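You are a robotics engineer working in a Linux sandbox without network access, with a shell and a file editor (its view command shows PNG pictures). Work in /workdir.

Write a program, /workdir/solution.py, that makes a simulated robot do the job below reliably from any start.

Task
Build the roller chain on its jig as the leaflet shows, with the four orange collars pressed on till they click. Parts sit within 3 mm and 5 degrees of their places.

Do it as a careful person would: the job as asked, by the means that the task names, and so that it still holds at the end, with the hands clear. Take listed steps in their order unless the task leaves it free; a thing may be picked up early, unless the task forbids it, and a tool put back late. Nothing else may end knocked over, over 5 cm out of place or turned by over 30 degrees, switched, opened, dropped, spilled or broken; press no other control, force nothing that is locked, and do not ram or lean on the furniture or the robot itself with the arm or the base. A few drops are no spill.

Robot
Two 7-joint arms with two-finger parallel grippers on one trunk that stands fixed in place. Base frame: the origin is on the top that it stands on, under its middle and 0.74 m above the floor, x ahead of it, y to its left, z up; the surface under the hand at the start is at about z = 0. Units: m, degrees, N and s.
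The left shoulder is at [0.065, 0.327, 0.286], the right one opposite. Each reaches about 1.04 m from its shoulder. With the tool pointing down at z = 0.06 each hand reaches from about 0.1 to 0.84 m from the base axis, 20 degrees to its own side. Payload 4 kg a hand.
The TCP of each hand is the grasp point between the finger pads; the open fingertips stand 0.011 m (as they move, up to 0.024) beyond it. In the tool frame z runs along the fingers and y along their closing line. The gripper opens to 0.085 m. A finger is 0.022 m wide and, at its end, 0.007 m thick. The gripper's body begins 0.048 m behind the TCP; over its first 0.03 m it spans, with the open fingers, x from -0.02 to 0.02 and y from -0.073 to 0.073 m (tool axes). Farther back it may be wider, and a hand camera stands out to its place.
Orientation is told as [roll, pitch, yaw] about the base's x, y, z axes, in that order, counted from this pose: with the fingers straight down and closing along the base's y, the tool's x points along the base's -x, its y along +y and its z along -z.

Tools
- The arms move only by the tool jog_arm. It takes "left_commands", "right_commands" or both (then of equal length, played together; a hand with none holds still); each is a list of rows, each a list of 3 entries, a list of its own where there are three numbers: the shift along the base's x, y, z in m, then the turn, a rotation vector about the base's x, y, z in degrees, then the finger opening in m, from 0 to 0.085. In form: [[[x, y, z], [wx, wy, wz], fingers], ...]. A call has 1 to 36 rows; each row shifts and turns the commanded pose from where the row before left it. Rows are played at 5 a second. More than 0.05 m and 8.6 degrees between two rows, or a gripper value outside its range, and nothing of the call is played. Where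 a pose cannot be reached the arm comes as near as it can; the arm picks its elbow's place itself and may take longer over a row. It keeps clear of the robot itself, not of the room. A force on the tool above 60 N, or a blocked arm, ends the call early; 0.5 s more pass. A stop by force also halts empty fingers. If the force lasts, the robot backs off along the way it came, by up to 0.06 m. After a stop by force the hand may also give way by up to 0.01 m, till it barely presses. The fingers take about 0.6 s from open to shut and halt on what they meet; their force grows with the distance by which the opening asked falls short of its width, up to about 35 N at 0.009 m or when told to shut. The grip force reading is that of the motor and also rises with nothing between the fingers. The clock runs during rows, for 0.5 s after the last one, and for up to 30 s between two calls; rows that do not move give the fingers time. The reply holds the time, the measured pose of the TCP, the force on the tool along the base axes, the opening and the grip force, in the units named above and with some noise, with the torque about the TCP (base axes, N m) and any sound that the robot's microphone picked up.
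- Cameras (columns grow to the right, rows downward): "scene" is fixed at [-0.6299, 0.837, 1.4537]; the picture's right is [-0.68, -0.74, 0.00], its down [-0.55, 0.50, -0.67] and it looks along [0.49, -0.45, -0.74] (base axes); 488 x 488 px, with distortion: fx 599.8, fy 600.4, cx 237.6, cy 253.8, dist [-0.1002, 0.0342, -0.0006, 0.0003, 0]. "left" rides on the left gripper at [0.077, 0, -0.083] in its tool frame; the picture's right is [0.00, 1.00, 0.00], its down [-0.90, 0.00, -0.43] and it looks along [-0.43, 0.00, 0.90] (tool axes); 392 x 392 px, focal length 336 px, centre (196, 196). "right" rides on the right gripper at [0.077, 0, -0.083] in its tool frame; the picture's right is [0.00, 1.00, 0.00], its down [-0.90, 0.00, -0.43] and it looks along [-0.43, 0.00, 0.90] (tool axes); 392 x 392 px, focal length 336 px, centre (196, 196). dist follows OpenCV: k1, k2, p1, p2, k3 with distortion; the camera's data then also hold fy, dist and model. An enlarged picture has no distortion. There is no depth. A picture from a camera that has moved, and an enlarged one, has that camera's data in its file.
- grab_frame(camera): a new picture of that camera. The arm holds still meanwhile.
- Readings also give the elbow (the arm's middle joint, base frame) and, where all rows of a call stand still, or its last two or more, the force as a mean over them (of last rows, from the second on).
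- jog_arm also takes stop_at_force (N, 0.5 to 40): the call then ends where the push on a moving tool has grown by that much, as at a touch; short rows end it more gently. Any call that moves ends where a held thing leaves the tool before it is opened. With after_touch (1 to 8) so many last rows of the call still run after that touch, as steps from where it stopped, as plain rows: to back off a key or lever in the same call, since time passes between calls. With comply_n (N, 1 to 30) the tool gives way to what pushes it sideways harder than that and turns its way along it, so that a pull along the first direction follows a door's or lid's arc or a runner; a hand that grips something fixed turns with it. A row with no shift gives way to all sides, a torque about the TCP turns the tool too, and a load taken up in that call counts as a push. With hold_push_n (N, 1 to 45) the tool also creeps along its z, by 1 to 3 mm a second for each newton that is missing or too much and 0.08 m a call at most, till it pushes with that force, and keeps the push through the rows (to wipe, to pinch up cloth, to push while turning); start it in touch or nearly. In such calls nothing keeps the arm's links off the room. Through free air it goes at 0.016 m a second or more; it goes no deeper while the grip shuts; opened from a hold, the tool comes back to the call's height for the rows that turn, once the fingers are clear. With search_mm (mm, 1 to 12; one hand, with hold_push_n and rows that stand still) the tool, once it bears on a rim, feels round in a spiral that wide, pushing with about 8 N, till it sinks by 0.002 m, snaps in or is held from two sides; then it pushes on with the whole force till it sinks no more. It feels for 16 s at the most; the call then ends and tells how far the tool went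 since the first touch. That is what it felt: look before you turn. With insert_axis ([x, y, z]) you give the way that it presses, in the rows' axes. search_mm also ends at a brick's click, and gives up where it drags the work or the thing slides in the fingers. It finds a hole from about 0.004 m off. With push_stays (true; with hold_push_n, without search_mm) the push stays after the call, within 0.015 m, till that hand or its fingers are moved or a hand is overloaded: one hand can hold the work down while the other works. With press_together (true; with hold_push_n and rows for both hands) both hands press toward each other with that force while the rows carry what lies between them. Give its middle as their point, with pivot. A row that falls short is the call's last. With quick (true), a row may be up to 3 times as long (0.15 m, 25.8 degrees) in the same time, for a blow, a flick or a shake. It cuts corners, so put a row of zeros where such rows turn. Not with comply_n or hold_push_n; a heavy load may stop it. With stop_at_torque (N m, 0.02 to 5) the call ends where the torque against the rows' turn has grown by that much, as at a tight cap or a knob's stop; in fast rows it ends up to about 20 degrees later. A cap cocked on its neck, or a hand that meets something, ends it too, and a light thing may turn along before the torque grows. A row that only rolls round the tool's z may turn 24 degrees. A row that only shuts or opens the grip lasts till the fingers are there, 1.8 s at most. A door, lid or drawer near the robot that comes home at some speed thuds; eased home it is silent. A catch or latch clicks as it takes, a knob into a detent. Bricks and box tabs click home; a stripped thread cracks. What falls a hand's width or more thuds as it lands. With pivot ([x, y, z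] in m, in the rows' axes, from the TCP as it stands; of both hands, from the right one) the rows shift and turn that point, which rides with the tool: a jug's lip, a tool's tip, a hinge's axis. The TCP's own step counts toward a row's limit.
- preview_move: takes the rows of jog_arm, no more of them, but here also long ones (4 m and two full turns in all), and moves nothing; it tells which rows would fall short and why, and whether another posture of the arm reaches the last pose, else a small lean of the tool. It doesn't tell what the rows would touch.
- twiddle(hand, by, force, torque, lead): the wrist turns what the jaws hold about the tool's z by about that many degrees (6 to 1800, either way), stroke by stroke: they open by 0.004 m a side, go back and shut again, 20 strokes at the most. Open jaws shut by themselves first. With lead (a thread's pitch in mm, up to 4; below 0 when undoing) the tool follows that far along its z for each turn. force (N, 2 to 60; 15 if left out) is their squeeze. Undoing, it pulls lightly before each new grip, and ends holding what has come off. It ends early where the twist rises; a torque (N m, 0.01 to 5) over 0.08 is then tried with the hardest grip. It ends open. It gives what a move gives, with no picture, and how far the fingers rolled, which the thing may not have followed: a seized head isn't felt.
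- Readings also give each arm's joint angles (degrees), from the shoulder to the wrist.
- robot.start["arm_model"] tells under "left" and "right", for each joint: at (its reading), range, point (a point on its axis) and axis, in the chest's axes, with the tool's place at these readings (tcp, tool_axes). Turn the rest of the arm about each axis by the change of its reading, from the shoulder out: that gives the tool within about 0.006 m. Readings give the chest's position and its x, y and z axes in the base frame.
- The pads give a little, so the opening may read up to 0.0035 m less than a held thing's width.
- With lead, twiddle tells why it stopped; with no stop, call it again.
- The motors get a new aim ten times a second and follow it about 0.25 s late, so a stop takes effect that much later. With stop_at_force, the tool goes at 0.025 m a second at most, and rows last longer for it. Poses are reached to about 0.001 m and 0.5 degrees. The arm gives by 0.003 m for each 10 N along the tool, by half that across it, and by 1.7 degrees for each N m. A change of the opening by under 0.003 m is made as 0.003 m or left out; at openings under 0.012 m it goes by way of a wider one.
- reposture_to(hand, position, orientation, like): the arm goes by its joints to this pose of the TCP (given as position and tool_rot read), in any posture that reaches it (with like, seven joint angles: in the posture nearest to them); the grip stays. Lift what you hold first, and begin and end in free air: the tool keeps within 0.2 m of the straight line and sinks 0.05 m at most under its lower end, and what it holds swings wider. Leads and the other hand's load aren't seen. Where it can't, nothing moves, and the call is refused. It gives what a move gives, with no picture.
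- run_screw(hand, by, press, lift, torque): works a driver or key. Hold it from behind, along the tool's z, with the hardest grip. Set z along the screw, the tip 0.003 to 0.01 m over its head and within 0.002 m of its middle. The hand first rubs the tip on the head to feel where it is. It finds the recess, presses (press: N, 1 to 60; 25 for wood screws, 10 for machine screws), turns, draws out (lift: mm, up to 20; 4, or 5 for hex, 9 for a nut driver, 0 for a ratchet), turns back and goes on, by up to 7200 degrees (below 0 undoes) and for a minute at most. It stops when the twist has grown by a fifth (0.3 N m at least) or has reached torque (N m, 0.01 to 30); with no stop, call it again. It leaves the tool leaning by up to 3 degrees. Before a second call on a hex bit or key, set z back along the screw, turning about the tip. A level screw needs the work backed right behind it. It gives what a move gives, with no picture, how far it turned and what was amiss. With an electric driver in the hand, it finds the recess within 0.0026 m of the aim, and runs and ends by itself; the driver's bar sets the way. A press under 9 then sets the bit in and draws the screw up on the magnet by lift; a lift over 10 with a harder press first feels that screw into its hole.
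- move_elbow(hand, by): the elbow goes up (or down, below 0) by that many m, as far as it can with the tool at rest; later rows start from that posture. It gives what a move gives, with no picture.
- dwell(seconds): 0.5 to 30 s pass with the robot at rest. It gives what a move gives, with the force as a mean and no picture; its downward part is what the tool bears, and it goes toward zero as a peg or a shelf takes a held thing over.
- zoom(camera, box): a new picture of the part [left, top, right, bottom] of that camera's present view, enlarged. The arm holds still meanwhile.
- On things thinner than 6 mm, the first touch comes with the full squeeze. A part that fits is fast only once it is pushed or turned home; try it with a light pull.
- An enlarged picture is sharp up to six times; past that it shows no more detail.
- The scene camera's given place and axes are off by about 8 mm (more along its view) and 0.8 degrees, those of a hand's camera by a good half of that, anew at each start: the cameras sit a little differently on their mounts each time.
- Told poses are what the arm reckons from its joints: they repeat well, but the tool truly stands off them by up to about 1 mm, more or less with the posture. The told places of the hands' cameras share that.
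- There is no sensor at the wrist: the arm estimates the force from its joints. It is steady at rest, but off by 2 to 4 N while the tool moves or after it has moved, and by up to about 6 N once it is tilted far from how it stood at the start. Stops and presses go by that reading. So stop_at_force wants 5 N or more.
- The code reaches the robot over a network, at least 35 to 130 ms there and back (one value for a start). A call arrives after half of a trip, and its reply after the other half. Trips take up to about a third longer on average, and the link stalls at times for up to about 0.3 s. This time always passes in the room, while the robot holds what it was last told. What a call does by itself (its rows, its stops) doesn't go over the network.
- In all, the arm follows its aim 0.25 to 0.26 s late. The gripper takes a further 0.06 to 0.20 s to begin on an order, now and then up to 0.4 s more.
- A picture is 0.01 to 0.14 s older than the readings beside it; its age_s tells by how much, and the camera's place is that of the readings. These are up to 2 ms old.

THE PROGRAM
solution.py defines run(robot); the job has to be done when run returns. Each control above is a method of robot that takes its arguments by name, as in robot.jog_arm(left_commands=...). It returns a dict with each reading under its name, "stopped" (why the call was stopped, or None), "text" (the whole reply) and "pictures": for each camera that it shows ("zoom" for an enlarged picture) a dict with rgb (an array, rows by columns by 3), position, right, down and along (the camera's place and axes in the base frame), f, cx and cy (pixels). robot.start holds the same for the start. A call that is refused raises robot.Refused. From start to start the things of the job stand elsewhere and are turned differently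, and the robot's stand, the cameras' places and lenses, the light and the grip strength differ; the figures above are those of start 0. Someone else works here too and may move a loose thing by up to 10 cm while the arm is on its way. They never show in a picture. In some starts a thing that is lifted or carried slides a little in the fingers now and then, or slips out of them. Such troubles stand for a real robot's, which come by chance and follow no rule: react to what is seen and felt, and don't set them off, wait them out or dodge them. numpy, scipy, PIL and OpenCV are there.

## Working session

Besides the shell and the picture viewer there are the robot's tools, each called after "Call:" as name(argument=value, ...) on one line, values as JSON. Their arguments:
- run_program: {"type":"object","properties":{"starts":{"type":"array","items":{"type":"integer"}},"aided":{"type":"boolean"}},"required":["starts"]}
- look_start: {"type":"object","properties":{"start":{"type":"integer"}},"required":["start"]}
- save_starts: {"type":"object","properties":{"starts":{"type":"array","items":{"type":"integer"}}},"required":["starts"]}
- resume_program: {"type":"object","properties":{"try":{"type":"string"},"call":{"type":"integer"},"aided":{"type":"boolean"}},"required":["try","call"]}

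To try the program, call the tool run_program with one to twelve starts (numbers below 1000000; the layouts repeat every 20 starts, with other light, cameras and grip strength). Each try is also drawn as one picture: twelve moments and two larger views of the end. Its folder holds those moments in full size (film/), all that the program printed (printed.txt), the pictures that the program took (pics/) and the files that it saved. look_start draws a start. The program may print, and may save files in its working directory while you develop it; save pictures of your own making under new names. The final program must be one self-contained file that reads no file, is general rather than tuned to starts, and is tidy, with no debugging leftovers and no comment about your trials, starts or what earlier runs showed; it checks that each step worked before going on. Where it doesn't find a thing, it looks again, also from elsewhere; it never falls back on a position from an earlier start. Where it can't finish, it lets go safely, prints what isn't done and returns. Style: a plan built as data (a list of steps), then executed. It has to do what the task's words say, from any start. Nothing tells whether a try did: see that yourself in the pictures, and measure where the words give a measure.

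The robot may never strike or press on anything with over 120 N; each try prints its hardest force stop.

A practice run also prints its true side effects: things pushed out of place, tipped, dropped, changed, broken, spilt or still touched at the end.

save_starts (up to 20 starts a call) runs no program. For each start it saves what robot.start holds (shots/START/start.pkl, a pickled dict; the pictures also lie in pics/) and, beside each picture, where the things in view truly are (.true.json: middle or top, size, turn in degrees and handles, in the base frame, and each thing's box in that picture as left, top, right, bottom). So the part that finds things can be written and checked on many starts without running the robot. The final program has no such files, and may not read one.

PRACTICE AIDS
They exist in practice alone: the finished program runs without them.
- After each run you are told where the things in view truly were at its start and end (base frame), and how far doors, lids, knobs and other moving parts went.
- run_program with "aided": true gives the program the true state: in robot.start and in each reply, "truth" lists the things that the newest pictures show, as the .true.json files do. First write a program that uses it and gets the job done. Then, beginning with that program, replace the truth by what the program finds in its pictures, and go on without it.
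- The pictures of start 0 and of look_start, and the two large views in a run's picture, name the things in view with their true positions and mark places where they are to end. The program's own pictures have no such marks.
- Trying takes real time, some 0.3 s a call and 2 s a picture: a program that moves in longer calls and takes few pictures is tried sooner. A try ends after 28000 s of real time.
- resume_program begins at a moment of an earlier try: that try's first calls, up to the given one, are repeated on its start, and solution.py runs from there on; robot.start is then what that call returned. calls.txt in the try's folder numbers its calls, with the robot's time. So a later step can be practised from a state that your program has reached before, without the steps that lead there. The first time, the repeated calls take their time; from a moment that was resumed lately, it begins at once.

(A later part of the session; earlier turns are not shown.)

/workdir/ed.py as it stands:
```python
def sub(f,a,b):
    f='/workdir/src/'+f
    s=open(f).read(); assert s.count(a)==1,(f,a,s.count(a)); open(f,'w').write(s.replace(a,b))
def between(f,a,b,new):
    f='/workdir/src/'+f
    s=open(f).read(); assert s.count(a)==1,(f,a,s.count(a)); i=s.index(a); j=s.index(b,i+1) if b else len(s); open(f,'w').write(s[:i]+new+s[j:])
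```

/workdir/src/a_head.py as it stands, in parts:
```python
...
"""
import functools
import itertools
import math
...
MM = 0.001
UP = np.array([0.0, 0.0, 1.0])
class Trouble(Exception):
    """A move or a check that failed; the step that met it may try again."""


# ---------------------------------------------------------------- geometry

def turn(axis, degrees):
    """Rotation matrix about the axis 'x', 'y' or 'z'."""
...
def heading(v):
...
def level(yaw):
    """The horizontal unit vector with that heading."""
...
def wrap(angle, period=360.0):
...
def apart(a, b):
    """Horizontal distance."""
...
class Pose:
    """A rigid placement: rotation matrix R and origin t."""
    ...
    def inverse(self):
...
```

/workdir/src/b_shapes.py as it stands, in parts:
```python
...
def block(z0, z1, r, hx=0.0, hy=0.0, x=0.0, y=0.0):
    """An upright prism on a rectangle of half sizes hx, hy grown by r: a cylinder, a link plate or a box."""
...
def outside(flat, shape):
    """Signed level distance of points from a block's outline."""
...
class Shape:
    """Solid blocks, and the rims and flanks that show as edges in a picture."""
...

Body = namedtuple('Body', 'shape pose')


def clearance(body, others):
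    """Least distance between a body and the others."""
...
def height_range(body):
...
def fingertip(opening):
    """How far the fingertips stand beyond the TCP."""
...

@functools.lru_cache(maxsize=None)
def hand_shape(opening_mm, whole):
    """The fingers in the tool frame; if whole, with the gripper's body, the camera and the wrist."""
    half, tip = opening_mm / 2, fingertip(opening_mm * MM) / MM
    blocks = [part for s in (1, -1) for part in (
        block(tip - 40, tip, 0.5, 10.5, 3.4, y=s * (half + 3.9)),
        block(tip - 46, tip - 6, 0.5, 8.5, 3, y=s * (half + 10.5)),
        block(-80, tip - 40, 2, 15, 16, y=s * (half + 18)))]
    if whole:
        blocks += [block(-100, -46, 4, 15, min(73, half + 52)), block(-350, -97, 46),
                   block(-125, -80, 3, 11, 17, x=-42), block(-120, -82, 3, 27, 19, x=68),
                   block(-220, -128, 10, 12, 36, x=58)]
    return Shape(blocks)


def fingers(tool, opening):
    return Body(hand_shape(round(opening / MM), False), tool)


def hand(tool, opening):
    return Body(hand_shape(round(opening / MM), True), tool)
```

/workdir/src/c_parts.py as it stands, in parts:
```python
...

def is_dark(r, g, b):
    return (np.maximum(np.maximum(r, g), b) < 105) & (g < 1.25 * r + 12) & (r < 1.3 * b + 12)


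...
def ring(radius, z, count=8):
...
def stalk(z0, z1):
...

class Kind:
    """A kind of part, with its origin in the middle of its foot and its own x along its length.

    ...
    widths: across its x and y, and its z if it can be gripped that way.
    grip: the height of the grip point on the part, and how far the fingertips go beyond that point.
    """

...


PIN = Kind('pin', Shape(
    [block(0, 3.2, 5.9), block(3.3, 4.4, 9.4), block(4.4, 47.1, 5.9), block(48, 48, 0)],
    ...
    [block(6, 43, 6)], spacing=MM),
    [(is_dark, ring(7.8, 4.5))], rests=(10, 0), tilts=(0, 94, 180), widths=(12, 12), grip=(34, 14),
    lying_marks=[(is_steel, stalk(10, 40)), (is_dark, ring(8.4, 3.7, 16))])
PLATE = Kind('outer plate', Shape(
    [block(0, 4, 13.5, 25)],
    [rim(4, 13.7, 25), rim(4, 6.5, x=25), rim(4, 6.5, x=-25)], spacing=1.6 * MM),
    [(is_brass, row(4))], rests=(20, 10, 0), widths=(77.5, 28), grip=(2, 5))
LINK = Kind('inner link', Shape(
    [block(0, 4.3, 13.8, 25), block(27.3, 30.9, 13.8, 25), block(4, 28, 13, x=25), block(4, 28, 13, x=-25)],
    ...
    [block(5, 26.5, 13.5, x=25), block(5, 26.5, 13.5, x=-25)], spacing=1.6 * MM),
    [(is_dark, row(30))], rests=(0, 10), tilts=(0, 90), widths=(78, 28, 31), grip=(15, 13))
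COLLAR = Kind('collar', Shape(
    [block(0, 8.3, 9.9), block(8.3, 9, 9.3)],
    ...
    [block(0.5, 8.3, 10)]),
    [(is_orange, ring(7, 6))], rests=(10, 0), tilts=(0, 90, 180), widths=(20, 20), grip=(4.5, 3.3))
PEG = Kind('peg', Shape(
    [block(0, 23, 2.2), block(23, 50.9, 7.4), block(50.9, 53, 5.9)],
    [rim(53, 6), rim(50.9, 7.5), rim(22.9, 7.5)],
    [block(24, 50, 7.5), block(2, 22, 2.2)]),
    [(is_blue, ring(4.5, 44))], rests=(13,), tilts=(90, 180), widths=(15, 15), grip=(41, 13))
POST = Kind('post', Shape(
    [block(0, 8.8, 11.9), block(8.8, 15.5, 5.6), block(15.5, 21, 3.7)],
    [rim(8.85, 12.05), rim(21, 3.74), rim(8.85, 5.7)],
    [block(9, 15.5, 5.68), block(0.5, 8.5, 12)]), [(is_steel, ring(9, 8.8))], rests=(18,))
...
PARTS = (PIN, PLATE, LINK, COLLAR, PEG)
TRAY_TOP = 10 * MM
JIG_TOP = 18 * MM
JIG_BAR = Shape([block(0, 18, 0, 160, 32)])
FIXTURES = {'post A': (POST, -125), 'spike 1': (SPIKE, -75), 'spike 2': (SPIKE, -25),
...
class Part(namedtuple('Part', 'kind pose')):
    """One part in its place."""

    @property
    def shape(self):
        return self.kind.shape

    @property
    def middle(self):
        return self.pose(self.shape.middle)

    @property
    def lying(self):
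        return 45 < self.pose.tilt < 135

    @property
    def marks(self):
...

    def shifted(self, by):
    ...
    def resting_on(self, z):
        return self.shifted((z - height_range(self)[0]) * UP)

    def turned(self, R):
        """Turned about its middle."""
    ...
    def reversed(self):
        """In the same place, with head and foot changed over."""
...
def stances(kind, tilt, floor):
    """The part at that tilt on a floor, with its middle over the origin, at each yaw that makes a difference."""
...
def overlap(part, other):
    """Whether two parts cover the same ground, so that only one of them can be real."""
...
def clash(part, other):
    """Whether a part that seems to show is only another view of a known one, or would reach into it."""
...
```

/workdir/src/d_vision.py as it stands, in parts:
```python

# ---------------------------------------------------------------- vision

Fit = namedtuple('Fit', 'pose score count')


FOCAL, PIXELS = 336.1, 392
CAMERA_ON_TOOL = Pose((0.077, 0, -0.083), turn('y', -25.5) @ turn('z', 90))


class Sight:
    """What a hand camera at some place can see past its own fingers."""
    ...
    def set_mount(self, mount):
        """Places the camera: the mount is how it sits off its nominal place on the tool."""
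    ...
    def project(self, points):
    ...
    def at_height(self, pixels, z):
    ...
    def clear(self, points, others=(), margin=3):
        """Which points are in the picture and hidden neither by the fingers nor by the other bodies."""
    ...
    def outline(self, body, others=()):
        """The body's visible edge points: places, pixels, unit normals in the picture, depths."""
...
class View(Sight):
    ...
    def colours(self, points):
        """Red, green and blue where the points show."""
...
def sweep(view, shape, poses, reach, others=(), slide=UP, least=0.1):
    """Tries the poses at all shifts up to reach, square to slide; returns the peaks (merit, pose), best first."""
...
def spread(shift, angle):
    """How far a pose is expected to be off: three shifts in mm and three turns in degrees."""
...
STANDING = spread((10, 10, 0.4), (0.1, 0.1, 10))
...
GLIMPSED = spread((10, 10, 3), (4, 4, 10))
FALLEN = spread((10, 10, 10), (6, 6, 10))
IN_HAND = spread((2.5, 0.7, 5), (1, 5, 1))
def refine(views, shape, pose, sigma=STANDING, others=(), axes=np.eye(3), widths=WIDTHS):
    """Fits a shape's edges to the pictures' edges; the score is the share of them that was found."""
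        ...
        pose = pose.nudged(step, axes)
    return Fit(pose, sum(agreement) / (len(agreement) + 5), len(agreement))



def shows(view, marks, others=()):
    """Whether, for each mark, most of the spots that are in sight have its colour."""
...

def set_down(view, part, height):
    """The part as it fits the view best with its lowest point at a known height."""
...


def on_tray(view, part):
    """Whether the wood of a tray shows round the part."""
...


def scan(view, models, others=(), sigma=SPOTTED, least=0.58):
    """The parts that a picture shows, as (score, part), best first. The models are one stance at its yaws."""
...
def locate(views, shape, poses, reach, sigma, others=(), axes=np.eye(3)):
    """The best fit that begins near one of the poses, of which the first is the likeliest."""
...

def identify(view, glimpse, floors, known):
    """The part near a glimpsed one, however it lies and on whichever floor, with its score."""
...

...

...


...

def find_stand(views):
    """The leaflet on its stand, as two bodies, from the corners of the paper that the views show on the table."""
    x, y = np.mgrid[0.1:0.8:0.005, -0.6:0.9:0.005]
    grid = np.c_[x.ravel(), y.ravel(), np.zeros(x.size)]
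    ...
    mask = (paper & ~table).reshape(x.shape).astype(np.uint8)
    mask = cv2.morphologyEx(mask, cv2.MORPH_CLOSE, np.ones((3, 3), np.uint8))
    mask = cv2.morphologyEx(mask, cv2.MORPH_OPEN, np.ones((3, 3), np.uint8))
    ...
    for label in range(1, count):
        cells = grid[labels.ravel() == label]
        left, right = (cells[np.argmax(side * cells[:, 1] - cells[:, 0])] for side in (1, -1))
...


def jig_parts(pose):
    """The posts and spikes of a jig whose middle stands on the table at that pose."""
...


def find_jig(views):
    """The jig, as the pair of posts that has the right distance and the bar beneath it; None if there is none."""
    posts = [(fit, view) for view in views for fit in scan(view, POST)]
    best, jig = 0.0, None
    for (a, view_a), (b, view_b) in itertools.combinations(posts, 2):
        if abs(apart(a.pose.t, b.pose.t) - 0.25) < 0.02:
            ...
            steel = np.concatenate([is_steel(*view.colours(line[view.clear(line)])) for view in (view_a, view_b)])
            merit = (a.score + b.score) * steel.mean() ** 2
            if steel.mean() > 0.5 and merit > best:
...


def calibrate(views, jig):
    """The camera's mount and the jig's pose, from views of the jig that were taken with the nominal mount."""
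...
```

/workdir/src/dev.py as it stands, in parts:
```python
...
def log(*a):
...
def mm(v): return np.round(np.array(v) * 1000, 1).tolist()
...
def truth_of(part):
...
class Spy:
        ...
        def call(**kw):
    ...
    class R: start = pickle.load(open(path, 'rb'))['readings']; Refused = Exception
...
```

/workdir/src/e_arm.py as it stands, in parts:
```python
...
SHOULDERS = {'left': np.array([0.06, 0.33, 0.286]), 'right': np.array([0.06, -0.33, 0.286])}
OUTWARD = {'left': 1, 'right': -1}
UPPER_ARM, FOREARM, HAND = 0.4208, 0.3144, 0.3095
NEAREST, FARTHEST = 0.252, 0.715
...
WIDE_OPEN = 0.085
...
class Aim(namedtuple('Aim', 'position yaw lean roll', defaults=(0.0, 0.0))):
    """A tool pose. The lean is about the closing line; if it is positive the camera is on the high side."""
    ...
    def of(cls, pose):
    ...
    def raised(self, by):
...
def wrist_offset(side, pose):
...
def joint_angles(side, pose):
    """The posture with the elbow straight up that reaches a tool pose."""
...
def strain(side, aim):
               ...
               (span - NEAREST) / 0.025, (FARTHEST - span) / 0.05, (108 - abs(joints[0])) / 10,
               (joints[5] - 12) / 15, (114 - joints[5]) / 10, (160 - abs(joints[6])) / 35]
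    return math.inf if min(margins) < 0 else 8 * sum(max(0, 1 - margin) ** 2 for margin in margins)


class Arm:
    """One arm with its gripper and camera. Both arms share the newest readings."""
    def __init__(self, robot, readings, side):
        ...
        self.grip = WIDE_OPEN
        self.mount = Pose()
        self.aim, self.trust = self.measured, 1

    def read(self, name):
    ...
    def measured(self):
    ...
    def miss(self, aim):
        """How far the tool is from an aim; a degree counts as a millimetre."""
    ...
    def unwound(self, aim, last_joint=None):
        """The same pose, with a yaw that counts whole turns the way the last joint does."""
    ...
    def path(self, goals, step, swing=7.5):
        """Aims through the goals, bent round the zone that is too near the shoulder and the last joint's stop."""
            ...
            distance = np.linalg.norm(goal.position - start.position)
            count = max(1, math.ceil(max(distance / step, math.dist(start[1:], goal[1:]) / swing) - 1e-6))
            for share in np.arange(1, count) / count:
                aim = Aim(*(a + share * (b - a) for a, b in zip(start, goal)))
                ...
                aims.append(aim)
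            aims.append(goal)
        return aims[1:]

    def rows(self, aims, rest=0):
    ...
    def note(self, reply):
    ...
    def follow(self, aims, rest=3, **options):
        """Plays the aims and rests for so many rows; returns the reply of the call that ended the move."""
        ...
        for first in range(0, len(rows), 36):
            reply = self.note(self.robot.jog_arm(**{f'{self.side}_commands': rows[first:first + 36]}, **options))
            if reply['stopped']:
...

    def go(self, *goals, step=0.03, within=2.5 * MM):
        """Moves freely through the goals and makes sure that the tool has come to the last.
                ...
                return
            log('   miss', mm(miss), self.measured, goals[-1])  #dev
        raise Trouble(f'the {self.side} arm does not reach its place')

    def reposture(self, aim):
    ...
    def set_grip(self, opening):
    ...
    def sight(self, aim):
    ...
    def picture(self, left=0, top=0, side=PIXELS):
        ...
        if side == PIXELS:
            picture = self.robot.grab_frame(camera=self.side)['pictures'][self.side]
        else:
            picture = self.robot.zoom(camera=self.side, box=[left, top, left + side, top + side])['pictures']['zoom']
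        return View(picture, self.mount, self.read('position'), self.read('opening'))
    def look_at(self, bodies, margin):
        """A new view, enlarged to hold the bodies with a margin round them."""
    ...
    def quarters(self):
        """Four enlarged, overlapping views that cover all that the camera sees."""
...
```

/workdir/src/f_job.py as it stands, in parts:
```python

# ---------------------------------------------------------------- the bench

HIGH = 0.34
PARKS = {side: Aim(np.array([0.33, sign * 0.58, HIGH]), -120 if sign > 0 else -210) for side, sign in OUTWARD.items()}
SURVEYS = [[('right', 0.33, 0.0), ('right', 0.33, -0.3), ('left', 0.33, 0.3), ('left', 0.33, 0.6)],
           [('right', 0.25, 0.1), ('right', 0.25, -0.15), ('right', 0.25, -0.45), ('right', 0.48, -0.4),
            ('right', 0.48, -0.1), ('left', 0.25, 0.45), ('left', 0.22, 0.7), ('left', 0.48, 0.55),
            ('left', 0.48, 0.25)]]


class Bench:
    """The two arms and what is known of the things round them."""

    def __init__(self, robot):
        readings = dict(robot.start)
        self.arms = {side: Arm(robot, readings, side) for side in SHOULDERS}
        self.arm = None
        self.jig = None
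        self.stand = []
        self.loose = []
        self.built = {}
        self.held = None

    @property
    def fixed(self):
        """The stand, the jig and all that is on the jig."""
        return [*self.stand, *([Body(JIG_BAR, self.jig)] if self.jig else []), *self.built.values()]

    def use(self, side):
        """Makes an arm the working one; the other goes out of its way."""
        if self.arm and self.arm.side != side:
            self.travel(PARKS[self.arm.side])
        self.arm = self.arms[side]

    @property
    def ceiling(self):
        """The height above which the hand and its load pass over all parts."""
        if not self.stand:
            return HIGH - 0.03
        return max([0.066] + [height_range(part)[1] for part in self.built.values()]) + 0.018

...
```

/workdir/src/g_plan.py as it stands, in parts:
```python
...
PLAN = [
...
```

```bash
cd /workdir && cat > e1.py <<'E'
from ed import *
# ---- parts
sub('c_parts.py', '''def is_dark(r, g, b):
    return (np.maximum(np.maximum(r, g), b) < 105) & (g < 1.25 * r + 12) & (r < 1.3 * b + 12)
''', '''def is_dim(r, g, b):
    return (np.maximum(np.maximum(r, g), b) < 105) & (g < 1.25 * r + 12)


def is_dark(r, g, b):
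    return is_dim(r, g, b) & (r < 1.3 * b + 12)
''')
sub('c_parts.py', '''class Kind:''', '''def ears(z):
    return np.array([[x, 0, z] for x in (-8.5, -7.5, 7.5, 8.5)]) * MM


class Kind:''')
between('c_parts.py', '''    grip: the height''', 'PIN = Kind', '''    points: where it can be gripped, the best first. depth: how far the fingertips go beyond such a point.
    """

    def __init__(self, name, shape, marks, rests, tilts=(0,), widths=(0, 0), points=(), depth=0, lying_marks=None):
        self.name, self.shape, self.tilts = name, shape, tilts
        self.marks, self.lying_marks = marks, lying_marks or marks
        self.rests, self.widths, self.points, self.depth = (np.array(v) * MM for v in (rests, widths, points, depth))
        self.round = widths[0] == widths[1]
        self.height = shape.size[2]


''')
sub('c_parts.py', '''rests=(10, 0), tilts=(0, 94, 180), widths=(12, 12), grip=(34, 14),
    lying_marks=[(is_steel, stalk(10, 40)), (is_dark, ring(8.4, 3.7, 16))])''', '''rests=(10, 0), tilts=(0, 94, 180), widths=(12, 12),
    points=[(0, 0, 34), (0, 0, 22)], depth=14, lying_marks=[(is_steel, stalk(10, 40)), (is_dim, ears(3.7))])''')
sub('c_parts.py', "widths=(77.5, 28), grip=(2, 5))", "widths=(77.5, 28),\n    points=[(0, 0, 2), (18, 0, 2), (-18, 0, 2)], depth=5)")
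sub('c_parts.py', "widths=(78, 28, 31), grip=(15, 13))", "widths=(78, 28, 31),\n    points=[(0, 0, 15), (18, 0, 15), (-18, 0, 15)], depth=13)")
sub('c_parts.py', "widths=(20, 20), grip=(4.5, 3.3))", "widths=(20, 20), points=[(0, 0, 4.5)], depth=3.3)")
sub('c_parts.py', "widths=(15, 15), grip=(41, 13))", "widths=(15, 15),\n    points=[(0, 0, 41), (0, 0, 31)], depth=13)")
sub('c_parts.py', "JIG_TOP = 18 * MM\n", "PEG_HOLDER = Shape([block(0, 36, 0, 55, 14)])\nJIG_TOP = 18 * MM\n")
sub('c_parts.py', '''    @property
    def lying(self):''', '''    @property
    def foot(self):
        return height_range(self)[0]

    @property
    def upright(self):
        return self.pose.tilt < 5

    @property
    def lying(self):''')
sub('c_parts.py', "(z - height_range(self)[0]) * UP", "(z - self.foot) * UP")

# ---- vision
sub('d_vision.py', '''
# ---------------------------------------------------------------- vision

Fit = namedtuple('Fit', 'pose score count')


FOCAL''', '''

# ---------------------------------------------------------------- vision

Fit = namedtuple('Fit', 'pose score count')

FOCAL''')
sub('d_vision.py', '''len(agreement))



def shows''', '''len(agreement))


def shows''')
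between('d_vision.py', 'def set_down', 'def on_tray', '''def along_ray(view, part, rise):
    """The part so much higher, on the same line of sight."""
    return part.shifted(view.at_height(view.project(part.middle)[0], part.middle[2] + rise) - part.middle)


def set_down(view, part, height):
    """The part as it fits the view best with its lowest point at a known height."""
    pose = along_ray(view, part, height - part.foot).pose
    return Part(part.kind, refine([view], part.shape, pose, STANDING).pose)


''')
between('d_vision.py', 'def identify', 'def find_stand', '''def laid_out(views, others):
    """The parts that stand upright on the table or on a tray, as (score, part), best first."""
    stands = [(kind, kind.rests[0]) for kind in PARTS] + [(PLATE, 4 * MM)]
    found = [(score, set_down(view, part, max(kind.rests) if on_tray(view, part) else 0))
             for view in views for kind, floor in stands for score, part in scan(view, stances(kind, 0, floor), others)]
    return sorted(found, key=lambda item: -item[0])


def glimpses(views, kind, floors, known, others):
    """What may be parts of a kind beside the known ones, however they lie, the likeliest first."""
    found = []
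    for view, tilt, floor in itertools.product(views, {0, *kind.tilts}, floors):
        for score, part in scan(view, stances(kind, tilt, floor), others, GLIMPSED, 0.42):
            if not any(clash(along_ray(view, part, other.middle[2] - part.middle[2]), other)
                       for other in known if other.kind is kind and apart(other.middle, part.middle) < 0.1):
                found.append((score, part))
    parts = []
    for _, part in sorted(found, key=lambda item: -item[0]):
        if all(apart(part.middle, other.middle) > 0.015 for other in parts):
            parts.append(part)
    return parts


def plausible(views, part, known):
    """Whether a fitted part is in full view, has its colours, and reaches neither into the table nor into others."""
    return (part.foot > -5 * MM and not any(clash(part, other) for other in known)
            and all(view.clear(part.pose(part.shape.skin)).mean() > 0.8 for view in views)
            and any(shows(view, part.marks, known) for view in views))


def identify(view, glimpse, floors, known):
    """The readings (score, part) of what lies near a glimpsed part, in any stance and on any floor, best first."""
    kind, pixel = glimpse.kind, view.project(glimpse.middle)[0]
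    rocks = [turn('x', a) @ turn('y', b) for a, b in itertools.product((0, -8, 8, -16, 16), repeat=2)]

    def merit(fit):
        return fit.score * plausible([view], Part(kind, fit.pose), known)

    found = []
    for tilt in {0, *kind.tilts}:
        rough = []
        slopes = (0, -13, 13) if kind.height > 0.04 and tilt % 180 else (0,)
        for floor, slope in itertools.product(floors, slopes):
            models = stances(kind, tilt + slope, floor)
            place = view.at_height(pixel, models[0].middle[2]) * (1, 1, 0)
            peaks = sweep(view, kind.shape, [model.pose.shifted(place) for model in models], 0.025)
            rough += [refine([view], kind.shape, pose, FALLEN, known) for _, pose in peaks[:8]]
        for fit in sorted(rough, key=lambda fit: -merit(fit) - fit.score)[:2]:
            fits = [fit]
            for _ in range(2):
                poses = [Part(kind, fits[-1].pose).turned(R).pose for R in rocks]
                fits.append(locate([view], kind.shape, poses, 0.005, FALLEN, known))
            found += [max(((merit(fit), Part(kind, fit.pose)) for fit in fits), key=lambda item: item[0])]
    return sorted(found, key=lambda item: -item[0])


def triangulate(views, parts, known):
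    """The part that fits all the views best, with its score, of those that the first view suggests."""
    def fitted(part):
        fit = refine(views, part.shape, part.pose, FALLEN, known)
        return fit.score, Part(part.kind, fit.pose)

    found = [fitted(along_ray(views[0], part, rise * MM)) for part in parts for rise in range(-12, 13, 3)]
    for _, part in sorted(found, key=lambda item: -item[0])[:3]:
        found += [fitted(option.turned(turn(axis, angle))) for option in (part, part.reversed())
                  for axis, angle in (('x', 0), ('x', -6), ('x', 6), ('y', -6), ('y', 6))]
    ranked = sorted(found, key=lambda item: -item[0])
    return next((item for item in ranked if plausible(views, item[1], known)), (0, None))


def locate_held(view, part, point):
    """Where a part is that was gripped at a point and may have slid and tipped between the fingers."""
    def search(pose, reach, pitches, slides, rolls=(0,)):
        pivot = Pose(pose(point), view.tool.R)
        poses = [pivot * Pose(z * MM * UP, turn('y', pitch) @ turn('x', roll)) * pivot.inverse() * pose
                 for pitch, z, roll in itertools.product(*(sorted(v, key=abs) for v in (pitches, slides, rolls)))]
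        return locate([view], part.shape, poses, reach, IN_HAND, axes=view.tool.R)

    near = 0.008, range(-8, 9, 2), range(-3, 13, 3)
    nearer = 0.004, range(-5, 6), np.arange(-4.5, 5, 1.5)
    far = 0.02, range(-48, 49, 3), range(-12, 21, 4)
    askew = 0.008, range(-8, 9, 4), range(-4, 9, 4), range(-27, 28, 3)
    best = Fit(part.pose, 0, 0)
    for extent in (near, nearer, far, nearer, askew, nearer):
        fit = search(best.pose if extent is nearer else part.pose, *extent)
        best = max(best, fit, key=lambda fit: fit.score)
        if best.score > 0.7:
            break
    return best


def survey_grid():
    x, y = np.mgrid[0.1:0.8:CELL, -0.7:0.9:CELL]
    return np.dstack([x, y, np.zeros(x.shape)])


def covered(views, colour):
    """A map of the table: where any of the views shows that colour."""
    grid = survey_grid()
    points, found = grid.reshape(-1, 3), np.zeros(grid[..., 0].size, bool)
    for view in views:
        seen = view.clear(points)
        found[seen] |= colour(*view.colours(points[seen]))
    return found.reshape(grid.shape[:2])


class Ground:
    """Where the table is bare."""

    def __init__(self, views):
        bare = cv2.medianBlur(covered(views, is_table).astype(np.uint8), 3)
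        self.grid = survey_grid()
        self.rooms = cv2.distanceTransform(np.pad(bare, 1), cv2.DIST_L2, 5)[1:-1, 1:-1] * CELL

    def room(self, points):
        """How far the bare table reaches round the points."""
        cells = np.round((points - self.grid[0, 0])[:, :2] / CELL).astype(int)
        return self.rooms[tuple(cells.clip(0, np.array(self.rooms.shape) - 1).T)]

    def spots(self, room):
        """Places with at least so much bare table round them, well spread, the roomiest first."""
        places = self.grid[::2, ::2].reshape(-1, 3)
        places, spots = places[self.room(places) >= room], []
        for place in places[np.argsort(-self.room(places).clip(0, 2 * room), kind='stable')]:
            if all(apart(place, spot) > 0.07 for spot in spots):
                spots.append(place)
        return spots


''')
between('d_vision.py', '''    x, y = np.mgrid[0.1:0.8:0.005, -0.6:0.9:0.005]''', '''    mask = cv2.morphologyEx(mask, cv2.MORPH_CLOSE''', '''    mask = (covered(views, is_paper) & ~covered(views, is_table)).astype(np.uint8)
''')
sub('d_vision.py', "grid[labels.ravel() == label]", "survey_grid()[labels == label]")
sub('d_vision.py', "FOCAL, PIXELS = 336.1, 392\n", "FOCAL, PIXELS = 336.1, 392\nCELL = 5 * MM\n")
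sub('d_vision.py', '''    posts = [(fit, view) for view in views for fit in scan(view, POST)]
    best, jig = 0.0, None
    for (a, view_a), (b, view_b) in itertools.combinations(posts, 2):''', '''    posts = [(score, post, view) for view in views for score, post in scan(view, stances(POST, 0, JIG_TOP))]
    best, jig = 0.0, None
    for (score_a, a, view_a), (score_b, b, view_b) in itertools.combinations(posts, 2):''')
sub('d_vision.py', "(a.score + b.score)", "(score_a + score_b)")
sub('d_vision.py', '''def jig_parts(pose):''', '''def find_holder(parts):
    """The block in which the pegs stand, if a pair of them is among the parts."""
    pegs = [part.pose.t for part in parts if part.kind is PEG and part.upright]
    return [Body(PEG_HOLDER, Pose((a + b) / 2 * (1, 1, 0), turn('z', heading(a - b))))
            for a, b in itertools.combinations(pegs, 2) if abs(apart(a, b) - 0.07) < 0.01]


def jig_parts(pose):''')

# ---- shapes
between('b_shapes.py', '@functools.lru_cache(maxsize=None)', None, '''@functools.lru_cache(maxsize=None)
def hand_shape(opening_mm, with_fingers, with_palm):
    """In the tool frame: the fingers, and the palm, which is the gripper's body with the camera and the wrist."""
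    half, tip = opening_mm / 2, fingertip(opening_mm * MM) / MM
    finger_blocks = [part for s in (1, -1) for part in (
        block(tip - 40, tip, 0.5, PAD / MM - 0.5, 3.4, y=s * (half + 3.9)),
        block(tip - 46, tip - 6, 0.5, 8.5, 3, y=s * (half + 10.5)),
        block(-80, tip - 40, 2, 15, 16, y=s * (half + 18)))]
    palm_blocks = [block(-100, -46, 4, 15, min(73, half + 52)), block(-350, -97, 46),
                   block(-125, -80, 3, 11, 17, x=-42), block(-120, -82, 3, 27, 19, x=68),
                   block(-220, -128, 10, 12, 36, x=58)]
    return Shape(finger_blocks * with_fingers + palm_blocks * with_palm)


def fingers(tool, opening):
    return Body(hand_shape(round(opening / MM), True, False), tool)


def palm(tool):
    return Body(hand_shape(40, False, True), tool)


def hand(tool, opening):
    return Body(hand_shape(round(opening / MM), True, True), tool)
''')
sub('b_shapes.py', "Body = namedtuple('Body', 'shape pose')\n", "Body = namedtuple('Body', 'shape pose')\nPAD = 11 * MM  # half the width of a finger\n")
E
python3 e1.py && sed -n 1,200p src/e_arm.py | grep -n "def " 
```

```text
18:    def of(cls, pose):
23:    def pose(self):
26:    def shifted(self, by):
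29:    def raised(self, by):
32:    def at_height(self, z):
36:def wrist_offset(side, pose):
40:def joint_angles(side, pose):
45:    def corner(a, b, across):
56:def strain(side, aim):
77:    def __init__(self, robot, readings, side):
83:    def read(self, name):
87:    def measured(self):
91:    def miss(self, aim):
96:    def unwound(self, aim, last_joint=None):
103:    def path(self, goals, step, swing=7.5):
121:    def rows(self, aims, rest=0):
130:    def note(self, reply):
134:    def follow(self, aims, rest=3, **options):
145:    def go(self, *goals, step=0.03, within=2.5 * MM):
163:    def reposture(self, aim):
169:    def set_grip(self, opening):
173:    def sight(self, aim):
176:    def picture(self, left=0, top=0, side=PIXELS):
184:    def look_at(self, bodies, margin):
193:    def quarters(self):
```

```bash
cd /workdir && cat > e2.py <<'E'
from ed import *
sub('a_head.py', '''may try again."""
''', '''may try again."""


class Unreached(Trouble):
    """The arm did not come to where it was sent."""
''')
sub('e_arm.py', '''def strain(side, aim):''', '''def in_range(side, aim):
    """Whether the arm can pass through a pose with its elbow up."""
    pose = aim.pose
    return np.linalg.norm(wrist_offset(side, pose)) < FARTHEST + 0.01 and 8 < joint_angles(side, pose)[5] < 116


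def strain(side, aim):''')
sub('e_arm.py', "(joints[5] - 12) / 15, (114 - joints[5]) / 10, (160 - abs(joints[6])) / 35]", "(110 - abs(joints[4])) / 15, (joints[5] - 12) / 15, (114 - joints[5]) / 10, (160 - abs(joints[6])) / 35]")
sub('e_arm.py', "        self.mount = Pose()\n", "        self.mount = Pose()\n        self.clicked = False\n")
between('e_arm.py', '    def note(self, reply):', '    def follow', '''    def call(self, control, **arguments):
        try:
            reply = getattr(self.robot, control)(**arguments)
        except self.robot.Refused as refusal:
            raise Trouble(f'{control} was refused: {refusal}') from None
        self.readings.update((key, value) for key, value in reply.items() if key != 'pictures')
        self.clicked |= 'snap' in reply['text']
        return reply

''')
sub('e_arm.py', "self.note(self.robot.jog_arm(**{f'{self.side}_commands': rows[first:first + 36]}, **options))", "self.call('jog_arm', **{f'{self.side}_commands': rows[first:first + 36]}, **options)")
sub('e_arm.py', "raise Trouble(f'the {self.side} arm does not reach its place')", "raise Unreached(f'the {self.side} arm does not reach its place')")
sub('e_arm.py', "self.measured, goals[-1])  #dev", "self.measured, goals[-1], self.read('joint angles'))  #dev")
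between('e_arm.py', '    def reposture', '    def set_grip', '''    def reposture(self, aim):
        self.call('reposture_to', hand=self.side, position=aim.position.tolist(),
                  orientation=[aim.roll, aim.lean, wrap(aim.yaw)], like=joint_angles(self.side, aim.pose))
        self.aim, self.trust = self.measured, 1

    def lift_elbow(self):
        """Brings the elbow back up if it has swung aside on the way."""
        slope = math.radians(joint_angles(self.side, self.aim.pose)[1])
        sag = SHOULDERS[self.side][2] + UPPER_ARM * math.cos(slope) - self.read('elbow')[2]
        log('     posture', self.aim, np.round(self.read('joint angles')), np.round(joint_angles(self.side, self.aim.pose)), 'sag', round(sag, 3))  #dev
        if sag > 0.03:
            aim = self.aim
            self.call('move_elbow', hand=self.side, by=float(sag))
            log('     ELBOW', self.measured, np.round(self.read('joint angles')), self.read('elbow'))  #dev
            self.go(aim, within=3 * MM)

''')
sub('e_arm.py', "self.robot.grab_frame(camera=self.side)", "self.call('grab_frame', camera=self.side)")
sub('e_arm.py', "self.robot.zoom(camera=self.side, box=[left, top, left + side, top + side])", "self.call('zoom', camera=self.side, box=[left, top, left + side, top + side])")

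open('src/f_job.py','w').write('''

# ---------------------------------------------------------------- the bench

HIGH = 0.34
PARKS = {side: Aim(np.array([0.33, sign * 0.58, HIGH]), -120 if sign > 0 else -210) for side, sign in OUTWARD.items()}
SURVEYS = [[('right', 0.33, 0.0), ('right', 0.33, -0.3), ('left', 0.33, 0.3), ('left', 0.33, 0.6)],
           [('right', 0.25, 0.1), ('right', 0.25, -0.15), ('right', 0.25, -0.45), ('right', 0.48, -0.4),
            ('right', 0.48, -0.1), ('left', 0.25, 0.45), ('left', 0.22, 0.7), ('left', 0.48, 0.55),
            ('left', 0.48, 0.25)]]


def camera_aims(place):
    """The tool poses with the camera at a place and looking down."""
    aims = [Aim.of(Aim(np.zeros(3), yaw, lean).pose) for yaw in range(0, 360, 30) for lean in (25.5, 15, 5)]
    return [aim.shifted(place - aim.pose(CAMERA_ON_TOOL.t)) for aim in aims]


class Bench:
    """The two arms and what is known of the things round them."""

    def __init__(self, robot):
        readings = dict(robot.start)
        self.arms = {side: Arm(robot, readings, side) for side in SHOULDERS}
        self.arm = self.jig = self.ground = self.held = None
        self.stand, self.holder, self.loose = [], [], []
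        self.built = {}

    @property
    def known(self):
        """The loose parts and all that is on the jig."""
        return [*self.loose, *self.built.values()]

    @property
    def fixed(self):
        """All that is in the way of the hand, but for the loose parts."""
        return [*self.stand, *self.holder, Body(JIG_BAR, self.jig), *self.built.values()]

    @property
    def ceiling(self):
        """The height above which the hand and its load pass over all parts."""
        if not self.stand:
            return HIGH - 0.03
        return max([0.066] + [height_range(part)[1] for part in self.known]) + 0.018

    def from_jig(self, place):
        return outside(self.jig.inverse()(place)[:2], JIG_BAR.blocks[0])

    def load(self, tool):
        """The held part, if any, as it is with the tool at that pose."""
        return [Part(self.held.kind, tool * self.held.pose)] if self.held else []

    def carried(self, aim):
        return [hand(aim.pose, self.arm.read('opening')), *self.load(aim.pose)]

    def above(self, aim, z):
        """The aim, raised as far as it takes for the hand and its load to be above that height."""
        return aim.raised(max(0, z - min(height_range(body)[0] for body in self.carried(aim))))

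    # ---- moving about

    def use(self, side):
        """Makes an arm the working one; the other goes out of its way."""
        if self.arm and self.arm.side != side:
            self.travel(PARKS[self.arm.side])
        self.arm = self.arms[side]

    def routes(self, goal):
        """Ways to a goal, the most direct first: straight or by lanes in front of the stand, then over it."""
        for z, lanes in ((self.ceiling, (0.30, 0.26, 0.22)), (HIGH - 0.03, ())):
            ends = [self.above(aim, z) for aim in (self.arm.aim, goal)]
            for start, end in (ends, [self.above(aim._replace(lean=0, roll=0), z) for aim in ends]):
                yield [ends[0], start, end, ends[1]]
                for lane in lanes:
                    ways = [aim.shifted((min(0, lane - aim.position[0]), 0, 0)) for aim in (start, end)]
                    for way in (ways[:1], ways[1:], ways):
                        yield [ends[0], start, *way, end, ends[1]]

    def route(self, goal):
        """The first way that keeps clear of the stand, if possible one that is within the arm's range throughout."""
        def room(aims):
            return min(clearance(body, self.stand) for aim in aims for body in self.carried(aim))

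        wanted = min(0.025, room([self.above(aim, self.ceiling) for aim in (self.arm.aim, goal)]) - 0.002)
        paths = [(self.arm.path(route, 0.03), route) for route in self.routes(goal)]
        paths.sort(key=lambda item: sum(not in_range(self.arm.side, aim) for aim in item[0]))
        for k, (aims, route) in enumerate(paths):  #dev
            if room(aims) >= wanted:  #dev
                if k or len(aims) > len(self.arm.path(next(self.routes(goal)), 0.03)) or not all(in_range(self.arm.side, a) for a in aims): log('   route', k, len(route), 'out', sum(not in_range(self.arm.side, aim) for aim in aims), mm(wanted), mm(max(a.position[2] for a in aims)))  #dev
                break  #dev
        for aims, route in paths:
            if room(aims) >= wanted:
                return route
        raise Trouble("no way leads past the leaflet's stand")

    def straighten(self):
        """Takes the working arm up and to its parking place by its joints, which gives it its usual posture."""
        arm = self.arm
        log('   STRAIGHTEN', arm.read('joint angles'))  #dev
        arm.follow(arm.path([arm.aim.at_height(HIGH + 0.03)], 0.045))
        if arm.measured.position[2] < HIGH - 0.1:
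            raise Trouble(f'the {arm.side} arm does not come up from the bench')
        arm.reposture(PARKS[arm.side])

    def travel(self, goal):
        """Takes the working hand to a goal, over the parts and round the stand."""
        def cross():
            self.arm.go(*self.route(goal), goal, step=0.03 if self.held else 0.045, within=3 * MM)

        if not self.held and abs(self.arm.read('joint angles')[2]) > 90:
            self.straighten()
        try:
            cross()
        except Unreached:
            self.straighten()
            cross()
        self.arm.lift_elbow()

    # ---- looking

    def vantage(self, aim, parts):
        """A place near the aim from which the camera has the parts in full sight."""
        aim = self.above(aim, self.ceiling)
        shifts = [turn('z', aim.yaw) @ (x, y, z) for z in (0, 0.03)
                  for x, y in ((0, 0), (0.03, 0), (-0.03, 0), (0.06, 0), (-0.06, 0), (0, 0.055), (0, -0.055))]
        aims = [aim] + [option for option in map(aim.shifted, shifts[1:])
                        if strain(self.arm.side, option) < 12 and clearance(self.carried(option)[0], self.stand) > 0.015]
        counts = np.array([[len(self.arm.sight(option).outline(part, self.load(option.pose))[0]) for part in parts]
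                           for option in aims])
        shares = (counts / counts.max(0).clip(1)).min(1)
        detours = np.array([math.dist(option.position, aim.position) for option in aims])
        return aims[np.argmax(shares - 2 * detours)]

    def awkwardness(self, side, aim):
        """The cost of a pose to look down from."""
        return strain(side, aim) - 0.3 * aim.lean + 0.005 * abs(wrap(aim.yaw - self.arms[side].aim.yaw))

    def survey(self, stops):
        """Enlarged views from high over the stops, each with the side that took it."""
        views = []
        for side, x, y in stops:
            self.use(side)
            self.arm.grip = WIDE_OPEN
            self.travel(min(camera_aims(np.array([x, y, HIGH + 0.115])),
                            key=lambda aim: self.awkwardness(side, aim) + 3 * abs(level(aim.yaw)[0])))
            views += [(side, view) for view in self.arm.quarters()]
        return views

    def hover(self, target, eyes):
        """Brings a camera to whichever of the eyes is easiest, so that it has the target in full sight."""
        options = [(self.awkwardness(side, aim) + 6 * (side != self.arm.side) + rank, side, aim)
                   for rank, eye in eyes for aim in camera_aims(eye) for side in self.arms]
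        surroundings = target + ring(40, 0)
        for cost, side, aim in sorted(options, key=lambda option: option[0]):
            if (cost < math.inf and Sight(aim.pose, Pose(), WIDE_OPEN).clear(surroundings, self.stand).all()
                    and clearance(hand(aim.pose, WIDE_OPEN), self.stand) > 0.015):
                self.use(side)
                self.arm.grip = WIDE_OPEN
                return self.travel(aim)
        raise Trouble('no camera can be brought over the place')

    def look_down(self, target, height, wish=(0, 0, 0)):
        """Looks at a target from that height over it, and from the wished shift aside or a little off that."""
        shifts = [(0, np.zeros(3))] + [(rank, reach * level(yaw)) for rank, reach in ((6, 0.05), (14, 0.1))
                                       for yaw in range(0, 360, 60)]
        self.hover(target, [(rank, target + height * UP + wish + shift) for rank, shift in shifts])

    def floors(self, place, low):
        """The heights at which a stray part may have come to rest."""
        return np.array(low + ((32, 46, 60) if self.from_jig(place) < 0.05 else ())) * MM

    def examine(self, glimpse):
        """Looks at a glimpsed part from close by and from two sides, and notes it if it is real."""
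        self.look_down(glimpse.middle, 0.21)
        first = self.arm.look_at([glimpse], 0.035)
        readings = identify(first, glimpse, self.floors(glimpse.middle, (0, 9, 18)), self.known)
        log('   identify', mm(glimpse.middle), [(round(s, 2), round(p.pose.tilt), mm(p.middle)) for s, p in readings[:3]])  #dev
        parts = [part for score, part in readings[:3] if score > 0.4]
        if not parts:
            return
        part = parts[0]
        along = heading(part.pose.R[:, 2]) if part.lying else part.pose.yaw + 90
        eyes = [(6 * abs(level(yaw)[1]), first.camera.t + 0.08 * level(along + yaw)) for yaw in range(0, 360, 45)]
        self.hover(part.middle, eyes)
        score, part = triangulate([first, self.arm.look_at([part], 0.02)], parts, self.known)
        if part: log('   triangulate', round(score, 2), mm(part.middle), round(part.pose.tilt), 'foot', mm(part.foot), truth_of(part))  #dev
        if score > 0.5:
            rest = min((0, TRAY_TOP, *part.kind.rests), key=lambda z: abs(z - part.foot))
            self.loose.append(part.resting_on(rest) if abs(rest - part.foot) < 2.5 * MM else part)

    def lacking(self, kind):
        """How many more parts of a kind the plan needs than are known."""
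        needed = sum(step.kind is kind and step.name not in self.built for step in PLAN)
        return needed - sum(part.kind is kind for part in self.loose)

    def search(self, kind):
        """Looks for missing parts: first from over the hand's place, then from high over the whole bench."""
        def nearby():
            self.look_down(here, 0.3)
            return self.arm.quarters()

        def from_stop(stop):
            return [view for _, view in self.survey([stop])]

        here = self.arm.aim.position * (1, 1, 0)
        stops = sorted(itertools.chain(*SURVEYS), key=lambda stop: apart(stop[1:], here))
        for look in [nearby] + [functools.partial(from_stop, stop) for stop in stops]:
            if self.lacking(kind) <= 0:
                return
            with self.noting_trouble(f'looking for the {kind.name}'):
                views = look()
                parts = glimpses(views, kind, self.floors(here, (4, 16)), self.known, self.stand)
                log('  search', kind.name, [(mm(p.middle), round(p.pose.tilt)) for p in parts[:4]], round(time.process_time()))  #dev
                for glimpse in parts[:3]:
                    if self.lacking(kind) > 0:
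                        with self.noting_trouble(f'looking at the {kind.name}'):
                            self.examine(glimpse)

    # ---- getting ready

    def back_off(self):
        """Takes the hand straight up."""
        self.arm.follow(self.arm.path([self.above(self.arm.aim, self.ceiling)], 0.006))

    @contextlib.contextmanager
    def noting_trouble(self, doing):
        """Prints a trouble, backs off and lets the work go on."""
        try:
            yield
        except Trouble as trouble:
            print(f'{doing}: {trouble}')
            log('  RETRY', doing, trouble)  #dev
            self.back_off()
            if isinstance(trouble, Unreached):
                self.straighten()

    def calibrate(self):
        """Measures how the working camera sits on its hand, by looking at the jig's ends from several sides."""
        arm, across = self.arm, self.jig.yaw % 180 + 90

        def usable(station, wishes):
            post = Part(POST, self.jig * Pose((math.copysign(0.125, station), 0, JIG_TOP)))
            aims = [Aim(self.jig((station, 0, z)), across + yaw, lean) for yaw, lean, z in wishes]
            return [(aim, station) for aim in aims if strain(arm.side, aim) < 8
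                    and arm.sight(aim).clear(post.pose(post.shape.corners)).all()
                    and clearance(hand(aim.pose, WIDE_OPEN), self.stand) > 0.02]

        turns = [(yaw, 0, 0.105) for yaw in range(0, 360, 60)]
        near = max((0.1, -0.1), key=lambda station: len(usable(station, turns))
                   - apart(self.jig((station, 0, 0)), SHOULDERS[arm.side]))
        stops = usable(near, turns) + usable(near, [(yaw, -15, 0.1) for yaw in (90, 270, 0)])[:1]
        stops += usable(near, [(yaw, lean, 0.22) for lean in (20, 0) for yaw in (270, 90, 0)])[:1]
        stops.sort(key=lambda stop: arm.unwound(stop[0]).yaw)
        far = [(yaw, lean, 0.105) for lean in (0, 15, -15) for yaw in (270, 90, 0, 315, 45)]
        stops += (usable(-near, far) + usable(-0.6 * near, far))[:2]
        views = []
        for aim, station in stops:
            with self.noting_trouble('looking at the jig'):
                self.travel(aim)
                end = self.jig((math.copysign(0.1, station), 0, 0))
                views.append(arm.look_at([part for part in jig_parts(self.jig).values()
                                          if apart(part.pose.t, end) < 0.03], 0.014))
        mount, jig, scores = fit_mount(views, self.jig)
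        log('mount', arm.side, mm(mount.t), Rotation.from_matrix(mount.R).as_rotvec(degrees=True), 'jig', mm(jig.t), round(jig.yaw, 2), np.round(scores, 2))  #dev
        if sum(score > 0.5 for score in scores) < max(2, len(scores) / 2):
            raise Trouble(f'the {arm.side} camera does not show the jig clearly')
        arm.mount, self.jig = mount, jig

    def prepare(self):
        """Finds the stand, the jig and the parts, and calibrates both cameras."""
        for arm in self.arms.values():
            arm.go(arm.aim.at_height(HIGH + 0.03), step=0.045, within=0.02)
        for side, arm in self.arms.items():
            arm.reposture(PARKS[side])
        sighted = []
        for stops in SURVEYS:
            sighted += self.survey(stops)
            views = [view for _, view in sighted]
            self.stand, self.jig = find_stand(views), find_jig(views)
            if self.stand and self.jig:
                break
        else:
            raise Trouble("the jig or the leaflet's stand is nowhere to be seen")
        log('jig', mm(self.jig.t), self.jig.yaw, 'stand', mm(self.stand[1].pose.t), self.stand[1].pose.yaw)  #dev
        for side in ('right', 'left'):
            self.use(side)
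            self.calibrate()
        for side, view in sighted:
            view.set_mount(self.arms[side].mount)
        self.stand, self.ground = find_stand(views) or self.stand, Ground(views)
        self.jig = self.jig.shifted(-self.jig.t[2] * UP)
        self.built = jig_parts(self.jig)
        for score, part in laid_out(views, self.stand):
            if not any(overlap(part, other) for other in self.known):
                self.loose.append(part)
                log('   found', part.kind.name, mm(part.pose.t), round(part.pose.yaw), round(score, 2), truth_of(part))  #dev
        self.holder = find_holder(self.loose)
''')
sub('d_vision.py', 'def calibrate(views, jig):', 'def fit_mount(views, jig):')
sub('a_head.py', 'import functools\n', 'import contextlib\nimport functools\n')
sub('e_arm.py', '''            count = max(1, math.ceil(max(distance / step, math.dist(start[1:], goal[1:]) / swing) - 1e-6))
''', '''            count = math.ceil(max(distance / step, math.dist(start[1:], goal[1:]) / swing) - 1e-6)
''')
sub('e_arm.py', '''            aims.append(goal)
''', '''            aims += [goal] * (count > 0)
''')

open('src/h_work.py','w').write('''

# ---------------------------------------------------------------- grips

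# point: on the part. width: of the part between the fingers. opening: of the fingers as they come down.
Grip = namedtuple('Grip', 'point width opening')
Grasp = namedtuple('Grasp', 'cost side part grip aim')

LEANS = sorted(range(-45, 55, 3), key=abs)
PALM_ROOM = 8 * MM
DETOUR = 80  # the cost of putting a part down and gripping it anew, in degrees of lean


def crossings(part):
    """The widths across which a part can be gripped as it lies, each with the yaws that give the same hold."""
    kind, axes = part.kind, part.pose.R.T
    if not kind.round:
        return [(width, [heading(axis) + side]) for axis, width in zip(axes, kind.widths) if abs(axis[2]) < 0.5
                for side in (90, -90)]
    if 5 <= part.pose.tilt <= 175:
        return [(kind.widths[0], [heading(axes[2]) + side]) for side in (0, 180)]
    return [(kind.widths[0], range(0, 360, 15))]


def grips(kind, width):
    """The grips across a width, the best first."""
    gaps = np.array((22, 9) if kind.round else (16, 8)) * MM
    return [Grip(point, width, min(WIDE_OPEN, width + gap)) for point in kind.points for gap in gaps]


def low_corner(lean, opening):
    """The lowest point of the fingertips in the tool frame; their middle where the lean is slight."""
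    return np.array([-PAD * np.clip(lean / 15, -1, 1), 0, fingertip(opening)])


def grip_aim(part, grip, yaw, lean):
    """Where the tool is when it grips a loose part. Near the ground it grips with the low corner of the fingertips."""
    kind, foot, point = part.kind, part.foot, part.pose(grip.point)
    on_spacer = kind is PLATE and part.upright and abs(foot - max(kind.rests)) < MM
    floor = foot + (-8 if on_spacer else 1 if kind is PLATE else 2) * MM
    if part.lying:
        floor = max(floor, point[2] - grip.width / 2 + 1.5 * MM)
    axes = Aim(point, yaw, lean).pose.R
    point = point + axes[:, 1] * ((part.middle - point) @ axes[:, 1])
    corner = axes @ low_corner(lean, grip.width)
    inward = axes[:, 2] * (fingertip(grip.width) - kind.depth) - corner
    aim = Aim(point - corner - inward * min(1, (point[2] - floor) / inward[2]), yaw, lean)
    return aim.raised(max(0, floor - height_range(fingers(aim.pose, grip.width))[0]))


def in_tool(tool, part):
    """A part in the frame of the tool that grips it; if its faces are alike, the nearer one counts as its top."""
    held = Part(part.kind, tool.inverse() * part.pose)
    return held.reversed() if not held.kind.round and held.pose.R[2, 2] > 0 else held


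def lean_cost(aim):
    return max(aim.lean, -1.3 * aim.lean) / 2 + 2 * abs(aim.roll)


def resting(held, width):
    """The lean at which a held part is best put down, the nearer to upright the better, with its cost."""
    kind = held.kind
    slant = math.degrees(math.atan2(min(kind.widths[:2]), kind.height))

    def cost(aim):
        part = Part(kind, aim.pose * held.pose)
        if height_range(palm(aim.pose))[0] - min(part.foot, height_range(fingers(aim.pose, width))[0]) < PALM_ROOM:
            return math.inf
        costs = []
        for tilt in kind.tilts:
            cosine = min(1, abs(part.pose.R[2] @ turn('x', tilt)[2]))
            off = part.pose.tilt - tilt if kind.round else math.degrees(math.acos(cosine))
            toppling = 90 - slant if tilt % 180 else slant
            costs.append(tilt * 1.2 + 100 * (off / toppling) ** 2)
        return min(costs) + lean_cost(aim)

    return min((cost(Aim(np.zeros(3), 0, lean)), lean) for lean in range(-54, 55, 2))


# ---------------------------------------------------------------- the job

TRIES = 12
ON_TABLE = spread((10, 10, 10), (0.1, 0.1, 10))
TOPPLED = spread((10, 10, 1), (3, 3, 10))
ON_JIG = spread((2, 2, 0.3), (0.3, 0.3, 2))
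JUST_PUT = spread((2, 2, 3), (3, 3, 3))


class Job(Bench):
    """Carries out the steps of the plan."""

    def __init__(self, robot):
        super().__init__(robot)
        self.grip = None
        self.tried = []
        self.prospects = {}
        self.insertions = 0
        self.offered = False

    # ---- choosing

    def seat(self, step):
        """The pose of the step's part when it is home, from where its supports were last seen."""
        tops = [self.built[name].pose(self.built[name].kind.height * UP) for name in step.supports]
        yaw = heading(tops[1] - tops[0]) if len(tops) == 2 else self.jig.yaw
        return Pose((*np.mean(tops, axis=0)[:2], step.height * MM), turn('z', yaw))

    def entry(self, step):
        """How far above its seat the step's part first meets its supports."""
        return max(height_range(self.built[name])[1] for name in step.supports) - step.height * MM

    def grounded(self, aim):
        """Whether the palm would come too near to the table, or to the flat things on it."""
        body = palm(aim.pose)
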